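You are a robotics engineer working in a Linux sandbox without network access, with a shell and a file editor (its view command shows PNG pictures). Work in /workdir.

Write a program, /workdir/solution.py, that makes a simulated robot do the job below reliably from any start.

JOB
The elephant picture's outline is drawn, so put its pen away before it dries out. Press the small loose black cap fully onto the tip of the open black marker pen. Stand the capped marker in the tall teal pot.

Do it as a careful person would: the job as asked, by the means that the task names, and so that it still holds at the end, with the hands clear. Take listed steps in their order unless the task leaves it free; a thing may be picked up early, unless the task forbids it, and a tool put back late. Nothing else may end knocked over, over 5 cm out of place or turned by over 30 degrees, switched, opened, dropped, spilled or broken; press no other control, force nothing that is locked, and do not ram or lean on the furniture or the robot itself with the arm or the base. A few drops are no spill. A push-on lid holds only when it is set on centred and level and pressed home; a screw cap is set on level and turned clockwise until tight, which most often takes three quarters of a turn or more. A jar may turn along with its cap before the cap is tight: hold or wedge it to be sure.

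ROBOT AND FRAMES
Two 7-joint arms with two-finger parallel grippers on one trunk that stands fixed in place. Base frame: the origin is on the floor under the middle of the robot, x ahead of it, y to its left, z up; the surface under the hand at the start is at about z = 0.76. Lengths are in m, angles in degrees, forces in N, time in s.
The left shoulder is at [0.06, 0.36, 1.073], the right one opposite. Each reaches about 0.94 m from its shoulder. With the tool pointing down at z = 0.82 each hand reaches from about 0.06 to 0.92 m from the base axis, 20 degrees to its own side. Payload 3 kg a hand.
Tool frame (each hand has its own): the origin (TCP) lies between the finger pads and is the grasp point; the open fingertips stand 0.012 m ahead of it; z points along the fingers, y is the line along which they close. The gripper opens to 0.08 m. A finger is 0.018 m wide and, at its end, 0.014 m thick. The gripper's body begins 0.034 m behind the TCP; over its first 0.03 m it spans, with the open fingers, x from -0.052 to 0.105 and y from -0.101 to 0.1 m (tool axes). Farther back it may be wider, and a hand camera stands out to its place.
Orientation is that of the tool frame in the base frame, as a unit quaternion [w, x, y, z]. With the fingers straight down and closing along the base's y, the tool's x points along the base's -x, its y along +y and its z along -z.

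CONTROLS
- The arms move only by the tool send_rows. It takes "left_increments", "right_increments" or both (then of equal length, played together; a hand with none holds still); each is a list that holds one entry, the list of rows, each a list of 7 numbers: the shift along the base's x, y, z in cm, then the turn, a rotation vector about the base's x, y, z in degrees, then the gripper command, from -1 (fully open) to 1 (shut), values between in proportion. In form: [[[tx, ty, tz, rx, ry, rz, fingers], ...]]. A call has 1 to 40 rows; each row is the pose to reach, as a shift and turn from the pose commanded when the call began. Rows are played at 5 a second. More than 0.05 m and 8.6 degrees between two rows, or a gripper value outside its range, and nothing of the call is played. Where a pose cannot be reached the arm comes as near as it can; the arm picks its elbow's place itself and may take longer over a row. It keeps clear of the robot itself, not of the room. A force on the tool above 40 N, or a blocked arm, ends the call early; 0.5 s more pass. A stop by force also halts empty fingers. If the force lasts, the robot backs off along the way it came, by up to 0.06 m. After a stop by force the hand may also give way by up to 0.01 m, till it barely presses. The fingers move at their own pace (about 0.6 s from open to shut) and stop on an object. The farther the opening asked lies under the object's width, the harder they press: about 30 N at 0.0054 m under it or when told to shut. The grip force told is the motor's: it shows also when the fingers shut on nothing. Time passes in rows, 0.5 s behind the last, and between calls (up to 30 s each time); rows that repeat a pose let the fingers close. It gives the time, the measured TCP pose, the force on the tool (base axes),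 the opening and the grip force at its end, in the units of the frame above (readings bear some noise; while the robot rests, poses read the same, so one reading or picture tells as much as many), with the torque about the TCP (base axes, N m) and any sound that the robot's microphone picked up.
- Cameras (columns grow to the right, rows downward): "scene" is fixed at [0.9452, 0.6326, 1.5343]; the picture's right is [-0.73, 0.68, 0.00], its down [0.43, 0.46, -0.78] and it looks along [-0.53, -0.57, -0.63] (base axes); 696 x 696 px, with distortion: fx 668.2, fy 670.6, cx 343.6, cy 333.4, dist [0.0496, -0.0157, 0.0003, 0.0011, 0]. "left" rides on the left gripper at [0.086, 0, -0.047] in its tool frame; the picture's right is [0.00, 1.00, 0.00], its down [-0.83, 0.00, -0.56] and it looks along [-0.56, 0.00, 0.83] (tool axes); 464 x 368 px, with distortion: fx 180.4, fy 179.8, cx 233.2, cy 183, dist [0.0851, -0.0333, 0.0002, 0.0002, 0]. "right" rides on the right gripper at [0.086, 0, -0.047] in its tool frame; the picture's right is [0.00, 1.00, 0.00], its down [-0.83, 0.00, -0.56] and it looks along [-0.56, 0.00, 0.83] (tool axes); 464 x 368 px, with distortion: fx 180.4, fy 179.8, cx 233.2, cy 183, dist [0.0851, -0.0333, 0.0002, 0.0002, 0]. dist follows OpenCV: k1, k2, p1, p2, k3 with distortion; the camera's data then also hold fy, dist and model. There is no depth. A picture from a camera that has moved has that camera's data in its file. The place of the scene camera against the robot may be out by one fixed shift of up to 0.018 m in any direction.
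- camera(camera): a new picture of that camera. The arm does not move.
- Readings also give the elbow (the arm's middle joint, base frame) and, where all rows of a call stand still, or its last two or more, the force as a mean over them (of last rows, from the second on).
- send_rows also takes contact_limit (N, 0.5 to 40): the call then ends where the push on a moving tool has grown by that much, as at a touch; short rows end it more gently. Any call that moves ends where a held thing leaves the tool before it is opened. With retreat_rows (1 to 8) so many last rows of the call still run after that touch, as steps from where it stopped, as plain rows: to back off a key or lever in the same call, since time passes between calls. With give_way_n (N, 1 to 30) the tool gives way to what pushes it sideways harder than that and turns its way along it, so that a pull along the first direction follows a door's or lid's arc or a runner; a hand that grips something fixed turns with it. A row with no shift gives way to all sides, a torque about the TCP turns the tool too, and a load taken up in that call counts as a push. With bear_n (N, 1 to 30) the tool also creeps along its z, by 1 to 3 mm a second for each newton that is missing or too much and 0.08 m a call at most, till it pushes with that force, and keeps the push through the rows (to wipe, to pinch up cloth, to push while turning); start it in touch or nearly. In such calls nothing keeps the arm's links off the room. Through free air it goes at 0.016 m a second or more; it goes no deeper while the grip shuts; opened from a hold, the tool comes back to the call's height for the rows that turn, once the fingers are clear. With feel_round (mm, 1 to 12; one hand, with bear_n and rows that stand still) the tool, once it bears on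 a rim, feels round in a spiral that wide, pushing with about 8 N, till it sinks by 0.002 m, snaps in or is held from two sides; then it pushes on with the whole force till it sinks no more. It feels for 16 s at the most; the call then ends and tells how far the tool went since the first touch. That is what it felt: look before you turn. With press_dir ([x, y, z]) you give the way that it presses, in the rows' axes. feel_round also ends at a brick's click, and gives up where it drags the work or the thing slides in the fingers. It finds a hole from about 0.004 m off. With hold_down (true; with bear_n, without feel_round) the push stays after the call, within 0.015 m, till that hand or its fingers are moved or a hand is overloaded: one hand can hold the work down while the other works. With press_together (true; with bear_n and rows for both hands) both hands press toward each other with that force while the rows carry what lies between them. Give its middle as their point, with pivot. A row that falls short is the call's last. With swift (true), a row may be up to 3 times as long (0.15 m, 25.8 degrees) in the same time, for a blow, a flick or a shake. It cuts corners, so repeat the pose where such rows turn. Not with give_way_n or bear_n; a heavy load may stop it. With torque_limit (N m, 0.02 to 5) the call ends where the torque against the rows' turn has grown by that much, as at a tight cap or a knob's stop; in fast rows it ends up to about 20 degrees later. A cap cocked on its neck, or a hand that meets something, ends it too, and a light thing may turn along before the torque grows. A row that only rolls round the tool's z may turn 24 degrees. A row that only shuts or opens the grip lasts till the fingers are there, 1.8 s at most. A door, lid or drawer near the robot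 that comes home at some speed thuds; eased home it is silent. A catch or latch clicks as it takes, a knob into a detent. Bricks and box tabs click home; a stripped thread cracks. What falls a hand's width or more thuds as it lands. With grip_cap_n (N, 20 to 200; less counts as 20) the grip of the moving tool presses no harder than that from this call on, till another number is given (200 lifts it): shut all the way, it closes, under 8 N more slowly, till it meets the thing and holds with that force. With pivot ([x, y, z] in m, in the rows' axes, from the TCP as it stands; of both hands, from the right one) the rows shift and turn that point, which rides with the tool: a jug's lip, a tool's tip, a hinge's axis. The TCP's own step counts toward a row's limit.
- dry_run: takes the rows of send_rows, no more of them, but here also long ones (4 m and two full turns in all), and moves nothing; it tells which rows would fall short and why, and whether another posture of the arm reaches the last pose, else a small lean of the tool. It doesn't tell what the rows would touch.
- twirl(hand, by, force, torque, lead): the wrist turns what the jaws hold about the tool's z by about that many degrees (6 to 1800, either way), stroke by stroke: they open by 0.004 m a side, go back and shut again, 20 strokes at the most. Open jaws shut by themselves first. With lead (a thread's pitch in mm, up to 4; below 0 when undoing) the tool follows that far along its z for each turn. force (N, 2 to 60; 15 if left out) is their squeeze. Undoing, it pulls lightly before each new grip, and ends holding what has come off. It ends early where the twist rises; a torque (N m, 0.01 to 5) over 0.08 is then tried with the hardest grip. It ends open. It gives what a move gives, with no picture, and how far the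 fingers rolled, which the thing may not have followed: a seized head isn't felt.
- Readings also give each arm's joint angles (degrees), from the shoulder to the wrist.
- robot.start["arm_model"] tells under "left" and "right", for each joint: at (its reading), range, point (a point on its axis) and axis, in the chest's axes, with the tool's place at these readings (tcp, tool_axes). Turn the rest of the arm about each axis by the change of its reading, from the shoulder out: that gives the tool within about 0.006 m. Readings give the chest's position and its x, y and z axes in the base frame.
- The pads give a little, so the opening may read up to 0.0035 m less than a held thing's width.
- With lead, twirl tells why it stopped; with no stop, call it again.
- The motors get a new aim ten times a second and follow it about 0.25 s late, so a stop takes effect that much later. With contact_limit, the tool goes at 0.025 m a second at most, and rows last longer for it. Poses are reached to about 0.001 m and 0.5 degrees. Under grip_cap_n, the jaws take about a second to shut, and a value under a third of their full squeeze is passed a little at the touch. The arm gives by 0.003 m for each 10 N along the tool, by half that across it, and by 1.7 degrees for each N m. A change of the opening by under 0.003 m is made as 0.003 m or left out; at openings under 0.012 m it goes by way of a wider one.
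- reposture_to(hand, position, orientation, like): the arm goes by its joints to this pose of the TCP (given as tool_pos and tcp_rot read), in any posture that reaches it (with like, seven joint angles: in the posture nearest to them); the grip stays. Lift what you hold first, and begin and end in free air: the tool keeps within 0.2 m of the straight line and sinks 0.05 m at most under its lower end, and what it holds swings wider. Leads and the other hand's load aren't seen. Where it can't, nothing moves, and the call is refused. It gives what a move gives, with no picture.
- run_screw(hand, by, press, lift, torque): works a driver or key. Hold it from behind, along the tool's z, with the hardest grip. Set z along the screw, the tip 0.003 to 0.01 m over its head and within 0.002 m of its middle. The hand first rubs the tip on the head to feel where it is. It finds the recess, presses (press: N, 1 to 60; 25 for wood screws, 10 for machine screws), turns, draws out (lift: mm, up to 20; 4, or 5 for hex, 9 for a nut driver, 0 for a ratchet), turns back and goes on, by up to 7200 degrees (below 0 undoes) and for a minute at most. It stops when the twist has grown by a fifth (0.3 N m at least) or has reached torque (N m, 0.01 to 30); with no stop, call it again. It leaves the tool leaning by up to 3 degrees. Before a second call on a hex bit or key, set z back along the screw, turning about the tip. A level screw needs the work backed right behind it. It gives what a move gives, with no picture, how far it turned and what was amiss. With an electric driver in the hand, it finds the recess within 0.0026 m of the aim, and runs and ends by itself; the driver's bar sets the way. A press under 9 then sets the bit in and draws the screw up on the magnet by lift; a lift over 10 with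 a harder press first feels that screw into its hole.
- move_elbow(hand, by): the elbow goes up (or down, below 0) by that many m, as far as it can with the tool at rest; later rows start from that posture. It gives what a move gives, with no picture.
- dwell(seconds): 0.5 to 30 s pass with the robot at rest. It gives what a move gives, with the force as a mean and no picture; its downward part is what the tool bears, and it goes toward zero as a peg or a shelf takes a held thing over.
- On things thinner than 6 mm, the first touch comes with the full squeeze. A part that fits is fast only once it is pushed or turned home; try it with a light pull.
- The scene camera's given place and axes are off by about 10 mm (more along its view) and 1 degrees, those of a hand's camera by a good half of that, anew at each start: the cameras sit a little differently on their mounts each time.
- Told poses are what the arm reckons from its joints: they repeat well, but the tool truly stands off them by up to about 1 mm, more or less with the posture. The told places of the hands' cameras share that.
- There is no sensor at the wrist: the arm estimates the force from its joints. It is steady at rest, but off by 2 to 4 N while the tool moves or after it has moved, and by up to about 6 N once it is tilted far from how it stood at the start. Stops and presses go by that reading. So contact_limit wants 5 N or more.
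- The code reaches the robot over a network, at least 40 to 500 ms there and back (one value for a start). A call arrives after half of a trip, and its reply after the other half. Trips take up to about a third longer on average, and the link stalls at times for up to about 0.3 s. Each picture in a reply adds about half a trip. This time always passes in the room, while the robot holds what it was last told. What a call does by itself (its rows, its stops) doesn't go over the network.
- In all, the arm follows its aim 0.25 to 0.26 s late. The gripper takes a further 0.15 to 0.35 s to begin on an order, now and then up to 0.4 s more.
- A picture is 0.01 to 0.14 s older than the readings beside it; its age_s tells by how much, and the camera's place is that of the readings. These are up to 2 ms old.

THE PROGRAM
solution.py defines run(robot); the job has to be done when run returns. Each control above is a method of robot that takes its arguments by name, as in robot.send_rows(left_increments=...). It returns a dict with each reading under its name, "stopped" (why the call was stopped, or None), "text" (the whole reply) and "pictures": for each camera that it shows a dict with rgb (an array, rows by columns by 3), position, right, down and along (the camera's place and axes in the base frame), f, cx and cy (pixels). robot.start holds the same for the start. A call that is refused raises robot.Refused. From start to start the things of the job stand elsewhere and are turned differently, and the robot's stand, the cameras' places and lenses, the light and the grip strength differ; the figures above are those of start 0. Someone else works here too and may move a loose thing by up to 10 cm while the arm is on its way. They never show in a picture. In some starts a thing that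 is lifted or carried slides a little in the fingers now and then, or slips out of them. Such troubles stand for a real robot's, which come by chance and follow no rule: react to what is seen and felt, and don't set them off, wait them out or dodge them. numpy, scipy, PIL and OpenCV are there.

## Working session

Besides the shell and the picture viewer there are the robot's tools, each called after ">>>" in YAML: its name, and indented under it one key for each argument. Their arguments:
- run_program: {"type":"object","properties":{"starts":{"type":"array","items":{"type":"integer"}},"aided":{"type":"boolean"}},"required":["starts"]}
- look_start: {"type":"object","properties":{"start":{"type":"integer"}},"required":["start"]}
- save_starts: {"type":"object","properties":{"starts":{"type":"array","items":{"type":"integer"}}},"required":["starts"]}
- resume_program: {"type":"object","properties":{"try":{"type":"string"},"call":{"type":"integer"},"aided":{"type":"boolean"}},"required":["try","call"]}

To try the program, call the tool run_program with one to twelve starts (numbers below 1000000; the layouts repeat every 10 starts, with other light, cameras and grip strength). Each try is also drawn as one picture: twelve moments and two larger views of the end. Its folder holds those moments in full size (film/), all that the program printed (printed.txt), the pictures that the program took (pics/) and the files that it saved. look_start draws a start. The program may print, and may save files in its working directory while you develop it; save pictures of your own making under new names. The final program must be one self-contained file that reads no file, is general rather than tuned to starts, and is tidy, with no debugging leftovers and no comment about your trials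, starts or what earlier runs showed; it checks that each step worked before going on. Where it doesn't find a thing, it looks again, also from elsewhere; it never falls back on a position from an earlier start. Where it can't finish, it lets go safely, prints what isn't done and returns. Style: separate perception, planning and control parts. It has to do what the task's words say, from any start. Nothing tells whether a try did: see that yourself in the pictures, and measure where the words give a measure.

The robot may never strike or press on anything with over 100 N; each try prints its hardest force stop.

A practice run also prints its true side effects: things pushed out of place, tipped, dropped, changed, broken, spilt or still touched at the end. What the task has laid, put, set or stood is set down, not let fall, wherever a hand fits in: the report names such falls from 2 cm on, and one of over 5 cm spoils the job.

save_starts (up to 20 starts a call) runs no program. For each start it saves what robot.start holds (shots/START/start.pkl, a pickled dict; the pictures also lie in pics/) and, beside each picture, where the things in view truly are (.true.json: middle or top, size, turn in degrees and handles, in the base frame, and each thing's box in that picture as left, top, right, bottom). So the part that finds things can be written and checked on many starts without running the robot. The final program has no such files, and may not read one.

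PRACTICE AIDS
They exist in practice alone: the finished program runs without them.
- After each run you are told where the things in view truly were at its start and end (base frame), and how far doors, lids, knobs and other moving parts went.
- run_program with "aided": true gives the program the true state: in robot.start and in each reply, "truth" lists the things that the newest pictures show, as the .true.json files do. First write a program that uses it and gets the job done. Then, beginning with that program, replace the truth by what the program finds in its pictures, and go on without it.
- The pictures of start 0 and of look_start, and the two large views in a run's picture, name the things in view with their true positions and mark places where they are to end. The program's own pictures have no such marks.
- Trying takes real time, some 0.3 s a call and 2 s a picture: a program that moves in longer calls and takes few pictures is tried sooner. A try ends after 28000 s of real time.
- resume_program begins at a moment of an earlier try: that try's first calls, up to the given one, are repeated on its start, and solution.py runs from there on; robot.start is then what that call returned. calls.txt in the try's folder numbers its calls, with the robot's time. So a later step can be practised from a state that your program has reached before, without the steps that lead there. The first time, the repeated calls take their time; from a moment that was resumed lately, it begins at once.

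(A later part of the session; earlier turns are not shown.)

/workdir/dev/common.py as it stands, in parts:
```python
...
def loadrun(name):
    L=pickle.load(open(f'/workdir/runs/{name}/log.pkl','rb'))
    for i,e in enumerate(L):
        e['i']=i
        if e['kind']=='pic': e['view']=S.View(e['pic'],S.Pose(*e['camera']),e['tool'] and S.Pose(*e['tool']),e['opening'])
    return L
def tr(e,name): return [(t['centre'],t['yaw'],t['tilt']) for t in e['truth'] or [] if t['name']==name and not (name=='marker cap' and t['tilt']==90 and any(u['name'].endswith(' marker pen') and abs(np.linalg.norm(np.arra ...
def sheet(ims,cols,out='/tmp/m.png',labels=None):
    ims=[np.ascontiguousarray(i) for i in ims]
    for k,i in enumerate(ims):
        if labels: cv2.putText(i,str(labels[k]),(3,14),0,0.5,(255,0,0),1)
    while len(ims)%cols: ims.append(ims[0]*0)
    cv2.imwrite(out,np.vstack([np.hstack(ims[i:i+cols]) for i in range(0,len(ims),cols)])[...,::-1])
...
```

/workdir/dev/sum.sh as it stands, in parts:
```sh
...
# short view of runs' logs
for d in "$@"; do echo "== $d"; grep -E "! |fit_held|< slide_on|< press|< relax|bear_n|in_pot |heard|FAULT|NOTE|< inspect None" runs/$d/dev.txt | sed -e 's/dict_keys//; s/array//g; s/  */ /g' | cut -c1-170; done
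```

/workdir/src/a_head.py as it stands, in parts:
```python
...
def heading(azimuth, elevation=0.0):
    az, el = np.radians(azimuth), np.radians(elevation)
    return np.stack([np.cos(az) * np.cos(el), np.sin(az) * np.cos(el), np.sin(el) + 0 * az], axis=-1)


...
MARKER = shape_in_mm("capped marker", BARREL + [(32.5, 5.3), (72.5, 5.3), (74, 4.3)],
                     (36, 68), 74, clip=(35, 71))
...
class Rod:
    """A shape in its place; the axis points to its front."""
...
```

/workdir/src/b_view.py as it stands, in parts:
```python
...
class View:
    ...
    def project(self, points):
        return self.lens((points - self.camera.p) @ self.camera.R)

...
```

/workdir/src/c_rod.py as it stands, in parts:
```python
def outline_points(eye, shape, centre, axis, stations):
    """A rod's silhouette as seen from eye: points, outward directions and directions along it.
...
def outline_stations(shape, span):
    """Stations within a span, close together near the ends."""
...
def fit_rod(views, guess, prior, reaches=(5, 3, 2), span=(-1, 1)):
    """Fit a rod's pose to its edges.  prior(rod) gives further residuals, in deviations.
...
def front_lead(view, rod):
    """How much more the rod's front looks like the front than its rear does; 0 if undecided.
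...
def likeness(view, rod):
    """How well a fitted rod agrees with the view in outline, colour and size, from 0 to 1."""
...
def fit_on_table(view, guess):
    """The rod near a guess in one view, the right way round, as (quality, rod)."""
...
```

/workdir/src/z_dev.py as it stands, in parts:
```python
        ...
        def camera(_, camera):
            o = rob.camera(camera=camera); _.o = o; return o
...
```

>>> run_program:
  starts: [912003,912007,911006,912000]
  aided: true

```text
start 912003: the program ran to its end; ended at 622 s after 301 calls; force stops 0; side effects: none; picture: runs/018_start912003/film.png
truly, at the start (base frame, m): marker pen middle [0.743, -0.13, 0.765], turned 75.0 degrees; brush pot middle [0.514, 0.216, 0.81], turned -124.0 degrees; marker cap middle [0.57, -0.089, 0.781], turned -90.0 degrees; blank board middle [0.68, 0.31, 0.762], turned -97.0 degrees; stick-on mirror middle [0.632, 0.068, 0.762], turned -90.0 degrees; stick-on mirror middle [0.659, 0.074, 0.762], turned -90.0 degrees; paint jar middle [0.757, -0.177, 0.779], turned -118.0 degrees; marker cap middle [0.642, 0.434, 0.766], turned 85.0 degrees; backing card middle [0.65, 0.05, 0.76], turned -78.0 degrees; flat paintbrush middle [0.668, -0.354, 0.767], turned 45.0 degrees; elephant picture middle [0.731, -0.271, 0.762], turned -107.0 degrees; stick-on mirror middle [0.641, 0.025, 0.762], turned -90.0 degrees; marker cap middle [0.632, 0.46, 0.766], turned 92.0 degrees; stick-on mirror middle [0.668, 0.031, 0.762], turned -90.0 degrees; paint jar lid middle [0.772, -0.227, 0.77], turned -90.0 degrees; blue marker pen middle [0.695, 0.43, 0.766], turned 85.0 degrees
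truly, at the end (base frame, m): marker pen middle [0.524, 0.2, 0.83], turned 153.0 degrees; brush pot middle [0.514, 0.216, 0.81], turned -124.0 degrees; marker cap middle [0.53, 0.187, 0.881], turned 8.0 degrees; marker cap middle [0.632, 0.46, 0.766], turned 92.0 degrees; tape roll middle [0.63, -0.437, 0.763], turned 96.0 degrees; marker cap middle [0.642, 0.434, 0.766], turned 85.0 degrees; flat paintbrush middle [0.668, -0.354, 0.767], turned 45.0 degrees; eraser middle [0.62, -0.55, 0.766], turned -65.0 degrees; red marker pen middle [0.685, 0.462, 0.766], turned 92.0 degrees; blue marker pen middle [0.695, 0.43, 0.766], turned 85.0 degrees; blank board middle [0.68, 0.31, 0.762], turned -97.0 degrees; pencil middle [0.734, -0.442, 0.763], turned -14.0 degrees; mixing cup middle [0.75, -0.495, 0.776], turned -90.0 degrees; elephant picture middle [0.731, -0.271, 0.762], turned -107.0 degrees; paint jar lid middle [0.772, -0.227, 0.77], turned -90.0 degrees; rinsing glass middle [0.85, -0.505, 0.803], turned -90.0 degrees
truly, parts that move: painting turntable turns from 0 (shut) to 360 (open) degrees: 0 at the start, 0 to 0 on the way, 0 at the end
Trying again: the cap slipped out of the fingers.
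Trying again: the capped marker slipped out of the fingers.
Trying again: the fingers met something above the capped marker.
Trying again: the capped marker is no longer where it was.
Trying again: the capped marker is no longer where it was.
Trying again: the capped marker is no longer where it was.
Trying again: the capped marker is no longer where it was.
Trying again: the capped marker is no longer where it was.
Trying again: the capped marker is no longer where it was.
Trying again: the capped marker is no longer where it was.
Trying again: the capped marker is no longer where it was.
Trying again: the capped marker is no longer where it was.
Trying again: the left hand did not get where it should (out of reach).
Done: the capped marker stands in the teal pot.

start 912007: the program ran to its end; ended at 332 s after 191 calls; force stops 0; side effects: none; picture: runs/018_start912007/film.png
truly, at the start (base frame, m): marker pen middle [0.793, -0.08, 0.765], turned 75.0 degrees; brush pot middle [0.458, 0.314, 0.81], turned 173.0 degrees; marker cap middle [0.62, -0.039, 0.781], turned -90.0 degrees; blank board middle [0.73, 0.36, 0.762], turned -97.0 degrees; stick-on mirror middle [0.682, 0.118, 0.762], turned -90.0 degrees; stick-on mirror middle [0.709, 0.124, 0.762], turned -90.0 degrees; marker cap middle [0.692, 0.484, 0.766], turned 85.0 degrees; backing card middle [0.7, 0.1, 0.76], turned -78.0 degrees; marker cap middle [0.682, 0.51, 0.766], turned 92.0 degrees; stick-on mirror middle [0.691, 0.075, 0.762], turned -90.0 degrees; stick-on mirror middle [0.718, 0.081, 0.762], turned -90.0 degrees; flat paintbrush middle [0.718, -0.304, 0.767], turned 45.0 degrees; blue marker pen middle [0.745, 0.48, 0.766], turned 85.0 degrees; elephant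 picture middle [0.781, -0.221, 0.762], turned -107.0 degrees; red marker pen middle [0.735, 0.512, 0.766], turned 92.0 degrees; paint jar middle [0.807, -0.127, 0.779], turned -118.0 degrees
truly, at the end (base frame, m): marker pen middle [0.571, 0.345, 0.766], turned 81.0 degrees; brush pot middle [0.458, 0.314, 0.81], turned 173.0 degrees; marker cap middle [0.623, 0.338, 0.766], turned -99.0 degrees; tape roll middle [0.68, -0.387, 0.763], turned 96.0 degrees; eraser middle [0.67, -0.5, 0.766], turned -65.0 degrees; marker cap middle [0.692, 0.484, 0.766], turned 85.0 degrees; marker cap middle [0.682, 0.51, 0.766], turned 92.0 degrees; blank board middle [0.73, 0.36, 0.762], turned -97.0 degrees; flat paintbrush middle [0.718, -0.304, 0.767], turned 45.0 degrees; blue marker pen middle [0.745, 0.48, 0.766], turned 85.0 degrees; red marker pen middle [0.735, 0.512, 0.766], turned 92.0 degrees; pencil middle [0.784, -0.392, 0.763], turned -14.0 degrees; mixing cup middle [0.8, -0.445, 0.776], turned -90.0 degrees; elephant picture middle [0.781, -0.221, 0.762], turned -107.0 degrees; stick-on mirror middle [0.682, 0.118, 0.762], turned -90.0 degrees; stick-on mirror middle [0.709, 0.124, 0.762], turned -90.0 degrees
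Trying again: the cap slipped out of the fingers.
Trying again: the capped marker slipped out of the fingers.
Trying again: the right hand did not get where it should (out of reach).
Trying again: the right hand did not get where it should (out of reach).
Trying again: the right hand did not get where it should (out of reach).
Trying again: the right hand did not get where it should (out of reach).
Trying again: the right hand did not get where it should (out of reach).
Trying again: the capped marker is no longer where it was.
Trying again: the right hand did not get where it should (out of reach).
Trying again: the capped marker is no longer where it was.
Trying again: the right hand did not get where it should (out of reach).
Trying again: the capped marker is no longer where it was.
Trying again: the right hand did not get where it should (out of reach).
Trying again: the capped marker is no longer where it was.
Trying again: the right hand did not get where it should (out of reach).
Not done: the marker is not in the pot, because too many steps went wrong.

start 911006: the program ran to its end; ended at 308 s after 199 calls; force stops 0; side effects: none; picture: runs/018_start911006/film.png
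truly, at the start (base frame, m): marker pen middle [0.693, -0.13, 0.765], turned 75.0 degrees; brush pot middle [0.423, 0.087, 0.81], turned 177.0 degrees; flat paintbrush middle [0.618, -0.354, 0.767], turned 45.0 degrees; stick-on mirror middle [0.582, 0.068, 0.762], turned -90.0 degrees; tape roll middle [0.58, -0.437, 0.763], turned 96.0 degrees; stick-on mirror middle [0.609, 0.074, 0.762], turned -90.0 degrees; blank board middle [0.63, 0.31, 0.762], turned -97.0 degrees; backing card middle [0.6, 0.05, 0.76], turned -78.0 degrees; stick-on mirror middle [0.591, 0.025, 0.762], turned -90.0 degrees; marker cap middle [0.52, -0.089, 0.781], turned -90.0 degrees; stick-on mirror middle [0.618, 0.031, 0.762], turned -90.0 degrees; elephant picture middle [0.681, -0.271, 0.762], turned -107.0 degrees; pencil middle [0.684, -0.442, 0.763], turned -14.0 degrees; marker cap middle [0.592, 0.434, 0.766], turned 85.0 degrees; paint jar middle [0.707, -0.177, 0.779], turned -118.0 degrees; paint jar lid middle [0.722, -0.227, 0.77], turned -90.0 degrees
truly, at the end (base frame, m): marker pen middle [0.48, 0.239, 0.765], turned 145.0 degrees; brush pot middle [0.423, 0.087, 0.81], turned 177.0 degrees; tape roll middle [0.58, -0.437, 0.763], turned 96.0 degrees; flat paintbrush middle [0.618, -0.354, 0.767], turned 45.0 degrees; eraser middle [0.57, -0.55, 0.766], turned -65.0 degrees; blank board middle [0.63, 0.31, 0.762], turned -97.0 degrees; pencil middle [0.684, -0.442, 0.763], turned -14.0 degrees; mixing cup middle [0.7, -0.495, 0.776], turned -90.0 degrees; elephant picture middle [0.681, -0.271, 0.762], turned -107.0 degrees; rinsing glass middle [0.8, -0.505, 0.803], turned -90.0 degrees; paint jar lid middle [0.722, -0.227, 0.77], turned -90.0 degrees; paint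 jar middle [0.707, -0.177, 0.779], turned -118.0 degrees; dryer switch middle [0.726, -0.685, 0.81], slid to -0.0 (shut 0.0, open 0.016); paint jar lid middle [0.838, -0.298, 0.795], turned -67.0 degrees; paint jar middle [0.847, -0.36, 0.779], turned -80.0 degrees; craft dryer middle [0.719, -0.683, 0.783], turned 160.0 degrees
truly, parts that move: painting turntable turns from 0 (shut) to 360 (open) degrees: 0 at the start, 0 to 0 on the way, 0 at the end; dryer switch slides from 0 (shut) to 16 (open) mm: -0 at the start, -0 to -0 on the way, -0 at the end
Trying again: the cap slipped out of the fingers.
Trying again: the pot is no longer where it was.
Trying again: the pot is no longer where it was.
Trying again: the pot is no longer where it was.
Trying again: the pot is no longer where it was.
Trying again: the pot is no longer where it was.
Trying again: the pot is no longer where it was.
Trying again: the pot is no longer where it was.
Trying again: the pot is no longer where it was.
Trying again: the pot is no longer where it was.
Trying again: the pot is no longer where it was.
Trying again: the pot is no longer where it was.
Trying again: the pot is no longer where it was.
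Trying again: the pot is no longer where it was.
Trying again: the pot is no longer where it was.
Not done: the marker is not capped or put away, because too many steps went wrong.

start 912000: the program ran to its end; ended at 254 s after 150 calls; force stops 0; side effects: none; picture: runs/018_start912000/film.png
truly, at the start (base frame, m): marker pen middle [0.743, -0.08, 0.765], turned 75.0 degrees; brush pot middle [0.413, 0.37, 0.81], turned -8.0 degrees; stick-on mirror middle [0.632, 0.118, 0.762], turned -90.0 degrees; blank board middle [0.68, 0.36, 0.762], turned -97.0 degrees; marker cap middle [0.57, -0.039, 0.781], turned -90.0 degrees; stick-on mirror middle [0.659, 0.124, 0.762], turned -90.0 degrees; backing card middle [0.65, 0.1, 0.76], turned -78.0 degrees; paint jar middle [0.757, -0.127, 0.779], turned -118.0 degrees; stick-on mirror middle [0.641, 0.075, 0.762], turned -90.0 degrees; elephant picture middle [0.731, -0.221, 0.762], turned -107.0 degrees; flat paintbrush middle [0.668, -0.304, 0.767], turned 45.0 degrees; stick-on mirror middle [0.668, 0.081, 0.762], turned -90.0 degrees; paint jar lid middle [0.772, -0.177, 0.77], turned -90.0 degrees; marker cap middle [0.642, 0.484, 0.766], turned 85.0 degrees; marker cap middle [0.632, 0.51, 0.766], turned 92.0 degrees; blue marker pen middle [0.695, 0.48, 0.766], turned 85.0 degrees
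truly, at the end (base frame, m): marker pen middle [0.529, 0.373, 0.765], turned 71.0 degrees; brush pot middle [0.413, 0.37, 0.81], turned -8.0 degrees; marker cap middle [0.579, 0.356, 0.766], turned -109.0 degrees; tape roll middle [0.63, -0.387, 0.763], turned 96.0 degrees; eraser middle [0.62, -0.5, 0.766], turned -65.0 degrees; marker cap middle [0.642, 0.484, 0.766], turned 85.0 degrees; blank board middle [0.68, 0.36, 0.762], turned -97.0 degrees; flat paintbrush middle [0.668, -0.304, 0.767], turned 45.0 degrees; blue marker pen middle [0.695, 0.48, 0.766], turned 85.0 degrees; red marker pen middle [0.685, 0.512, 0.766], turned 92.0 degrees; pencil middle [0.734, -0.392, 0.763], turned -14.0 degrees; mixing cup middle [0.75, -0.445, 0.776], turned -90.0 degrees; elephant picture middle [0.731, -0.221, 0.762], turned -107.0 degrees; dryer switch middle [0.776, -0.635, 0.81], slid to -0.0 (shut 0.0, open 0.016); rinsing glass middle [0.85, -0.455, 0.803], turned -90.0 degrees; craft dryer middle [0.769, -0.633, 0.783], turned 160.0 degrees
truly, parts that move: painting turntable turns from 0 (shut) to 360 (open) degrees: 0 at the start, 0 to 0 on the way, 0 at the end; dryer switch slides from 0 (shut) to 16 (open) mm: -0 at the start, -0 to -0 on the way, -0 at the end
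Trying again: the capped marker slipped out of the fingers.
Trying again: the right hand did not get where it should (out of reach).
Trying again: the right hand did not get where it should (out of reach).
Trying again: the right hand did not get where it should (out of reach).
Trying again: the right hand did not get where it should (out of reach).
Trying again: the right hand did not get where it should (out of reach).
Trying again: the right hand did not get where it should (out of reach).
Trying again: the right hand did not get where it should (out of reach).
Trying again: the right hand did not get where it should (out of reach).
Trying again: the right hand did not get where it should (out of reach).
Trying again: the right hand did not get where it should (out of reach).
Not done: the marker is not in the pot, because the capped marker is nowhere to be seen.
```

```bash
cd /workdir; sed -n '/FAULT/,$p' runs/018_start912000/dev.txt | sed -e 's/dict_keys//; s/array//g; s/  */ /g' | cut -c1-230 | head -70; echo ======; sed -n '/FAULT/,$p' runs/018_start912007/dev.txt | sed -e 's/dict_keys//; s/array//g; s/  */ /g' | cut -c1-230 | head -50
```

```text
 FAULT beside pot
 call 133.8 ['left'] ([]) ['heard: thud'] [([487.5, 382.3, 919.7])]
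[135.5] ! stand_in_pot: the capped marker slipped out of the fingers
 NOTE the capped marker slipped out of the fingers
[135.5] > check_marker
 pot 0.94 [410. 372.]
 pot 0.83 [412. 368.]
 in_pot 2 False
 pot 0.96 [412. 370.]
 in_pot 3 False
 pot 0.95 [412. 372.]
 in_pot 4 False
 pot 0.79 [412. 368.]
 in_pot 5 False
[153.1] < check_marker False
[153.1] > inspect capped marker [464.3 388.5 864.7]
 call 162.1 ['right'] ([]) ['right hand out of reach, approached as far as the arm can: row 20 (row 20: the arm would meet the other arm; s'] [([434.3, 247.2, 945.2])]
 call 163.0 ['right'] ([]) ['right hand out of reach, approached as far as the arm can: row 1 (row 1: the arm would meet the other arm; sho'] [([434. , 247.2, 945.1])]
 NOTE the right hand did not get where it should (out of reach)
 call 163.8 ['right'] ([]) ['right hand out of reach, approached as far as the arm can: row 1 (row 1: the arm would meet the other arm; sho'] [([434. , 247.1, 945.2])]
 call 164.7 ['right'] ([]) ['right hand out of reach, approached as far as the arm can: row 1 (row 1: the arm would meet the other arm; sho'] [([434. , 247.1, 945.1])]
 NOTE the right hand did not get where it should (out of reach)
 call 165.6 ['right'] ([]) ['right hand out of reach, approached as far as the arm can: row 1 (row 1: the arm would meet the other arm; sho'] [([434. , 247.1, 945.2])]
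 call 166.5 ['right'] ([]) ['right hand out of reach, approached as far as the arm can: row 1 (row 1: the arm would meet the other arm; sho'] [([434. , 247.1, 945.2])]
 NOTE the right hand did not get where it should (out of reach)
 call 167.4 ['right'] ([]) ['right hand out of reach, approached as far as the arm can: row 1 (row 1: the arm would meet the other arm; sho'] [([434. , 247.1, 945.2])]
 call 168.3 ['right'] ([]) ['right hand out of reach, approached as far as the arm can: row 1 (row 1: the arm would meet the other arm; sho'] [([434. , 247.1, 945.2])]
 NOTE the right hand did not get where it should (out of reach)
 call 169.2 ['right'] ([]) ['right hand out of reach, approached as far as the arm can: row 1 (row 1: the arm would meet the other arm; sho'] [([434. , 247.1, 945.2])]
 call 170.1 ['right'] ([]) ['right hand out of reach, approached as far as the arm can: row 1 (row 1: the arm would meet the other arm; sho'] [([434. , 247.1, 945.2])]
 NOTE the right hand did not get where it should (out of reach)
[170.1] < inspect None
 pot 0.86 [412. 368.]
[176.9] > inspect capped marker [545.8 363.1 765.3]
 call 185.4 ['right'] ([]) ['right hand out of reach, approached as far as the arm can: row 20 (row 20: the arm would meet the other arm; s'] [([487.8, 261.7, 945. ])]
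 call 186.3 ['right'] ([]) ['right hand out of reach, approached as far as the arm can: row 1 (row 1: the arm would meet the other arm; sho'] [([487.7, 263.2, 944.2])]
 NOTE the right hand did not get where it should (out of reach)
 call 187.2 ['right'] ([]) ['right hand out of reach, approached as far as the arm can: row 1 (row 1: the arm would meet the other arm; sho'] [([488.1, 263.3, 943.7])]
 call 188.0 ['right'] ([]) ['right hand out of reach, approached as far as the arm can: row 1 (row 1: the arm would meet the other arm; sho'] [([488.2, 263.3, 943.7])]
 NOTE the right hand did not get where it should (out of reach)
 call 188.9 ['right'] ([]) ['right hand out of reach, approached as far as the arm can: row 1 (row 1: the arm would meet the other arm; sho'] [([488.2, 263.3, 943.7])]
 call 189.8 ['right'] ([]) ['right hand out of reach, approached as far as the arm can: row 1 (row 1: the arm would meet the other arm; sho'] [([488.2, 263.3, 943.7])]
 NOTE the right hand did not get where it should (out of reach)
 call 190.7 ['right'] ([]) ['right hand out of reach, approached as far as the arm can: row 1 (row 1: the arm would meet the other arm; sho'] [([488.2, 263.3, 943.7])]
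 call 191.6 ['right'] ([]) ['right hand out of reach, approached as far as the arm can: row 1 (row 1: the arm would meet the other arm; sho'] [([488.2, 263.3, 943.7])]
 NOTE the right hand did not get where it should (out of reach)
 call 194.3 ['right'] ([]) ['right hand out of reach, approached as far as the arm can: row 10 (row 10: the arm would meet the other arm; s'] [([503.4, 271.6, 942. ])]
 call 195.2 ['right'] ([]) ['right hand out of reach, approached as far as the arm can: row 1 (row 1: the arm would meet the other arm; sho'] [([503.4, 271.6, 941.9])]
 NOTE the right hand did not get where it should (out of reach)
[195.2] < inspect None
 pot 0.0 [262. 218.]
 pot 0.0 [262. 218.]
[202.0] > inspect capped marker [949. 329.9 765.3]
 pot 0.0 [262. 218.]
 pot 0.0 [262. 234.]
[212.9] < inspect None
 pot 0.1 [560. 362.]
 pot 0.0 [262. 218.]
[221.8] > inspect capped marker [ 712.9 -388.1 765.1]
 pot 0.0 [324. 398.]
 pot 0.0 [262. 218.]
[229.3] < inspect None
 pot 0.03 [480. 258.]
 pot 0.0 [262. 218.]
 pot 0.94 [412. 370.]
 pot 0.0 [560. 290.]
======
 FAULT beside pot
 call 158.5 ['left'] ([]) ['heard: thud, thud'] [([526.3, 339.8, 920.1])]
[160.1] ! stand_in_pot: the capped marker slipped out of the fingers
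 NOTE the capped marker slipped out of the fingers
[160.1] > check_marker
 pot 0.9 [454. 318.]
 pot 0.73 [456. 314.]
 in_pot 2 False
 pot 0.87 [454. 316.]
 in_pot 3 False
 pot 0.9 [458. 318.]
 in_pot 4 False
 pot 0.68 [456. 312.]
 in_pot 5 False
[177.3] < check_marker False
[177.3] > inspect capped marker [502.7 343.1 867.6]
 call 186.3 ['right'] ([]) ['right hand out of reach, approached as far as the arm can: row 21 (row 21: the arm would meet the other arm; s'] [([472.5, 253. , 942.9])]
 call 187.1 ['right'] ([]) ['right hand out of reach, approached as far as the arm can: row 1 (row 1: the arm would meet the other arm; sho'] [([472.3, 253.1, 942.5])]
 NOTE the right hand did not get where it should (out of reach)
 call 187.9 ['right'] ([]) ['right hand out of reach, approached as far as the arm can: row 1 (row 1: the arm would meet the other arm; sho'] [([472.3, 253.1, 942.6])]
 call 188.8 ['right'] ([]) ['right hand out of reach, approached as far as the arm can: row 1 (row 1: the arm would meet the other arm; sho'] [([472.3, 253.1, 942.6])]
 NOTE the right hand did not get where it should (out of reach)
 call 189.6 ['right'] ([]) ['right hand out of reach, approached as far as the arm can: row 1 (row 1: the arm would meet the other arm; sho'] [([472.3, 253.1, 942.6])]
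 call 190.4 ['right'] ([]) ['right hand out of reach, approached as far as the arm can: row 1 (row 1: the arm would meet the other arm; sho'] [([472.3, 253.1, 942.6])]
 NOTE the right hand did not get where it should (out of reach)
 call 191.3 ['right'] ([]) ['right hand out of reach, approached as far as the arm can: row 1 (row 1: the arm would meet the other arm; sho'] [([472.3, 253.1, 942.6])]
 call 192.1 ['right'] ([]) ['right hand out of reach, approached as far as the arm can: row 1 (row 1: the arm would meet the other arm; sho'] [([472.3, 253.1, 942.6])]
 NOTE the right hand did not get where it should (out of reach)
 call 192.9 ['right'] ([]) ['right hand out of reach, approached as far as the arm can: row 1 (row 1: the arm would meet the other arm; sho'] [([472.3, 253.1, 942.6])]
 call 193.8 ['right'] ([]) ['right hand out of reach, approached as far as the arm can: row 1 (row 1: the arm would meet the other arm; sho'] [([472.3, 253.1, 942.6])]
 NOTE the right hand did not get where it should (out of reach)
[193.8] < inspect None
 pot 0.67 [454. 314.]
[200.5] > inspect capped marker [629.3 333.3 765.3]
 pot 0.52 [458. 310.]
 pot 0.35 [462. 308.]
[213.7] < inspect capped marker [574. 341.7 763.7] ax [56.7 -8. 0. ]
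[213.7] > hover
[233.8] < hover ('left', 'capped marker [577.1 341.1 766.2] ax [56.6 -8.9 0.1]', 'yaw', -9)
[233.8] > pick left
[237.4] ! pick: the capped marker is no longer where it was
 NOTE the capped marker is no longer where it was
[237.4] > inspect capped marker [574. 341.7 763.7]
 call 250.3 ['right'] ([]) ['right hand out of reach, approached as far as the arm can: row 21 (row 21: the arm would meet the other arm; s'] [([512.4, 268.3, 941.6])]
 call 251.1 ['right'] ([]) ['right hand out of reach, approached as far as the arm can: row 1 (row 1: the arm would meet the other arm; sho'] [([512.7, 268.1, 941.8])]
 NOTE the right hand did not get where it should (out of reach)
 pot 0.72 [460. 308.]
[253.7] < inspect capped marker [574.2 341.1 765.2] ax [56.7 -8. 0. ]
[253.7] > hover
[262.7] ! hover: the capped marker is no longer where it was
```

```bash
cd /workdir; sed -n '/FAULT/,$p' runs/018_start912003/dev.txt | grep -v "   pot " | sed -e 's/dict_keys//; s/array//g; s/  */ /g' | cut -c1-200 | head -110; echo ======; sed -n '/FAULT/,$p' runs/018_start911006/dev.txt | sed -e 's/dict_keys//; s/array//g; s/  */ /g' | cut -c1-230 | head -30
```

```text
 FAULT beside pot
 call 174.0 ['left'] ([]) ['heard: thud'] [([578.9, 253. , 920.4])]
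[175.8] ! stand_in_pot: the capped marker slipped out of the fingers
 NOTE the capped marker slipped out of the fingers
[175.8] > check_marker
 in_pot 2 False
 in_pot 3 False
 in_pot 4 False
 in_pot 5 False
[194.7] < check_marker False
[194.7] > inspect capped marker [551. 254. 856.7]
[211.3] < inspect capped marker [624.2 240.8 765. ] ax [57.3 0.9 0. ]
[211.3] > hover
[220.6] < hover ('right', 'capped marker [620.5 238. 764. ] ax [57.3 -0.1 -0.1]', 'yaw', 0)
[220.6] > pick right
 call 226.7 ['right'] (['contact_limit']) stopped in row 9 (right hand): the force on the tool changed by as much as was asked; the [] [([627.1, 234.2, 779.3])]
[226.7] ! pick: the fingers met something above the capped marker
 NOTE the fingers met something above the capped marker
[226.7] > inspect capped marker [624.2 240.8 765. ]
[238.1] < inspect capped marker [621.3 235.5 766.3] ax [57.2 2.9 0.1]
[238.1] > hover
[251.4] ! hover: the capped marker is no longer where it was
 NOTE the capped marker is no longer where it was
[251.4] > inspect capped marker [621.3 235.5 766.3]
[282.3] < inspect capped marker [621.6 236.1 764.2] ax [57.3 1.8 0. ]
[282.3] > hover
[287.4] ! hover: the capped marker is no longer where it was
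 NOTE the capped marker is no longer where it was
[287.4] > inspect capped marker [621.6 236.1 764.2]
[313.2] < inspect capped marker [621.6 235.8 764.2] ax [57.3 1.7 0. ]
[313.2] > hover
[325.8] ! hover: the capped marker is no longer where it was
 NOTE the capped marker is no longer where it was
[325.8] > inspect capped marker [621.6 235.8 764.2]
[356.8] < inspect capped marker [621.9 235.8 764.1] ax [57.3 1.7 0. ]
[356.8] > hover
[361.9] ! hover: the capped marker is no longer where it was
 NOTE the capped marker is no longer where it was
[361.9] > inspect capped marker [621.9 235.8 764.1]
[373.5] < inspect capped marker [624.2 235.8 765.7] ax [57.2 3.1 0.1]
[373.5] > hover
[386.6] ! hover: the capped marker is no longer where it was
 NOTE the capped marker is no longer where it was
[386.6] > inspect capped marker [624.2 235.8 765.7]
[410.7] < inspect capped marker [624.9 236. 765.9] ax [57.3 -1.7 0. ]
[410.7] > hover
[420.3] ! hover: the capped marker is no longer where it was
 NOTE the capped marker is no longer where it was
[420.3] > inspect capped marker [624.9 236. 765.9]
[431.8] < inspect capped marker [623.3 235.4 766.3] ax [57.2 3. 0.1]
[431.8] > hover
[444.9] ! hover: the capped marker is no longer where it was
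 NOTE the capped marker is no longer where it was
[444.9] > inspect capped marker [623.3 235.4 766.3]
[461.3] < inspect capped marker [622.6 236.2 766.7] ax [57.2 3.1 0.1]
[461.3] > hover
[467.9] ! hover: the capped marker is no longer where it was
 NOTE the capped marker is no longer where it was
[467.9] > inspect capped marker [622.6 236.2 766.7]
[479.6] < inspect capped marker [623.2 236.8 766. ] ax [57.2 3. 0.1]
[479.6] > hover
[492.5] ! hover: the capped marker is no longer where it was
 NOTE the capped marker is no longer where it was
[492.5] > inspect capped marker [623.2 236.8 766. ]
[509.3] < inspect capped marker [623.3 236.6 765.6] ax [57.2 3. 0.1]
[509.3] > hover
[515.7] < hover ('right', 'capped marker [619.8 237.6 764.8] ax [57.3 -0.6 0.2]', 'yaw', -1)
[515.7] > pick right
 call 521.4 ['right'] (['contact_limit']) stopped in row 1 (right hand): the force on the tool changed by as much as was asked; the [] [([623.3, 237. , 779.6])]
[526.2] < pick [('capped marker [-8.3 -0. 14.1] ax [55.4 -0. 14.5]', 0.0092)]
 call 538.3 ['right'] (['contact_limit']) stopped in row 8 (right hand): the force on the tool changed by as much as was asked; the [] [([716.5, -21.5, 778.2])]
[541.7] > inspect capped marker [720. -20. 765.3]
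[545.4] < inspect capped marker [723.2 -24.9 765.2] ax [-51. -26. 0.1]
[545.4] > hover
[549.7] < hover ('right', 'capped marker [722.9 -23.7 764.9] ax [-51.1 -26. 0.2]', 'yaw', -153)
[549.7] > pick right
 call 556.5 ['right'] (['contact_limit']) stopped in row 7 (right hand): the force on the tool changed by as much as was asked; the [] [([742.7, -14.7, 772.8])]
[561.1] < pick [('capped marker [21.5 0. 9.1] ax [57.3 -0. 0.1]', 0.0092)]
[561.1] > hand_over
[561.1] > meet
 call 569.9 ['left'] ([]) ['left hand out of reach, approached as far as the arm can: row 18 (row 18: the arm would meet the other arm; sh'] [([ 488. , -134.6, 1049.4])]
 call 570.9 ['left'] ([]) ['left hand out of reach, approached as far as the arm can: row 1 (row 1: the arm would meet the other arm; shor'] [([ 487.7, -135. , 1049.6])]
[570.9] ! meet: the left hand did not get where it should (out of reach)
[570.9] ! hand_over: the left hand did not get where it should (out of reach)
 NOTE the left hand did not get where it should (out of reach)
[570.9] > hand_over
[570.9] > meet
 fit_held capped marker [21.5 0. 9.1] ax [57.3 -0. 0.1] -> capped marker [23.2 0.4 7.8] ax [57.3 0.8 0.6] 0.85
[583.2] > pass_on
[586.4] > stand_in_pot
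[586.4] > measure_marker
 fit_held capped marker [ 0. 0. 62.] ax [ -0. -0. -57.3] -> capped marker [ 1.4 -0.2 60.9] ax [ -1.2 0.6 -57.3] 0.77
[593.6] < measure_marker capped marker [ 1.4 -0.3 62. ] ax [ -1.2 0.6 -57.3]
[593.6] > locate_pot
[596.4] < locate_pot [514. 216. 860.]
 call 607.5 ['left'] (['contact_limit']) stopped in row 15 (left hand): the force on the tool changed by as much as was asked; the [] [([514.7, 214.7, 895. ])]
[612.3] > check_marker
 in_pot 2 True
[617.3] < check_marker True
======
 FAULT beside pot
 call 105.3 ['left'] ([]) ['heard: thud'] [([375.6, 55.1, 895.5])]
 NOTE the cap slipped out of the fingers
[107.3] > inspect cap [378.7 55.3 887.4]
 pot 0.86 [422. 90.]
 pot 0.43 [420. 88.]
[114.3] < inspect cap [341.2 53.6 763.9] ax [51.8 24.6 0. ]
[114.3] > carry_pot [500. 128. 860.]
 pot 0.81 [422. 90.]
 pot 0.36 [422. 90.]
[118.6] ! carry_pot: the pot is no longer where it was
 NOTE the pot is no longer where it was
[118.6] > inspect cap [341.2 53.6 763.9]
 pot 0.83 [420. 90.]
 pot 0.18 [420. 88.]
[126.5] < inspect cap [341.1 53.8 764. ] ax [51.8 24.5 0. ]
[126.5] > carry_pot [480. 170. 860.]
 pot 0.8 [422. 90.]
 pot 0.34 [422. 90.]
[131.1] ! carry_pot: the pot is no longer where it was
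 NOTE the pot is no longer where it was
[131.1] > inspect cap [341.1 53.8 764. ]
 pot 0.83 [420. 90.]
 pot 0.17 [420. 88.]
[138.9] < inspect cap [341.2 54.2 764. ] ax [51.7 24.7 0. ]
[138.9] > carry_pot [480. 170. 860.]
 pot 0.83 [422. 90.]
 pot 0.36 [422. 90.]
[143.7] ! carry_pot: the pot is no longer where it was
 NOTE the pot is no longer where it was
```

```bash
cd /workdir/dev; cat > t35.py <<'E'
from common import *
from S import *
ims=[];lab=[]
for run,T,ts in (('018_start912007',Rod(MARKER,np.array([.571,.345,.7655]),heading(-8.5)),(228,275)),('018_start912003',Rod(MARKER,np.array([.622,.236,.77]),heading(0)),(215,290))):
    L=loadrun(run)
    for e in L:
        if e['kind']=='pic' and ts[0]<e['t']<ts[1] and ('hover' in e['who'] or 'pick' in e['who']):
            t=tr(e,'marker pen')
            if t: T=Rod(MARKER,np.array(t[0][0]),heading(t[0][1]-90))
            if T.axis[0]<0: T=Rod(MARKER,T.centre,-T.axis)
            v=e['view']; q,r=fit_on_table(v,T); r2,sh=fit_rod([v],T,on_table)
            print(run,e['i'],e['t'],e['who'][-2],t,'q',round(q,2),'like',round(likeness(v,r),2),r.centre*1000,r.axis,'sh',np.round(sh,2),'lead',round(front_lead(v,T),2))
            im=e['pic']['rgb'].copy()
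            pts,_,_=outline_points(v.camera.p,MARKER,r.centre,r.axis,outline_stations(MARKER,(-1,1))[::3])
            for p in v.project(pts): cv2.circle(im,tuple(np.rint(p).astype(int)),0,(255,0,0),-1)
            ims.append(im); lab.append(e['i'])
sheet(ims[:12],4,labels=lab)
E
python t35.py
```

```text
018_start912007 34 230.1 hover [([0.571, 0.345, 0.766], 81.0, 90)] q 0.48 like 0.8 [579.68 341.17 765.62] [-0.99  0.15 -0.  ] sh [0.9] lead -0.12
018_start912007 35 233.8 hover [([0.571, 0.345, 0.766], 81.0, 90)] q 0.5 like 0.75 [585.53 339.78 766.17] [-0.99  0.16 -0.  ] sh [0.92] lead -0.08
018_start912007 36 237.4 pick [([0.571, 0.345, 0.766], 81.0, 90)] q 0.32 like 0.53 [579.46 344.65 766.78] [-0.99  0.15 -0.  ] sh [0.87] lead 0.02
018_start912007 38 262.7 hover [([0.571, 0.345, 0.766], 81.0, 90)] q 0.12 like 0.2 [567.89 344.8  765.16] [ 0.99 -0.11 -0.  ] sh [0.97] lead 0.0
018_start912003 30 220.6 hover [([0.619, 0.242, 0.77], -89.0, 90)] q 0.46 like 0.72 [620.53 237.86 764.97] [ 1. -0. -0.] sh [0.68] lead 0.17
018_start912003 33 251.4 hover [([0.619, 0.238, 0.77], -84.0, 86)] q 0.04 like 0.09 [616.4  235.17 766.53] [ 1.    0.06 -0.  ] sh [0.65] lead -1.19
018_start912003 39 287.4 hover [([0.619, 0.238, 0.77], -84.0, 86)] q 0.2 like 0.29 [620.58 233.64 767.27] [ 1.    0.03 -0.01] sh [0.46] lead -1.63
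```

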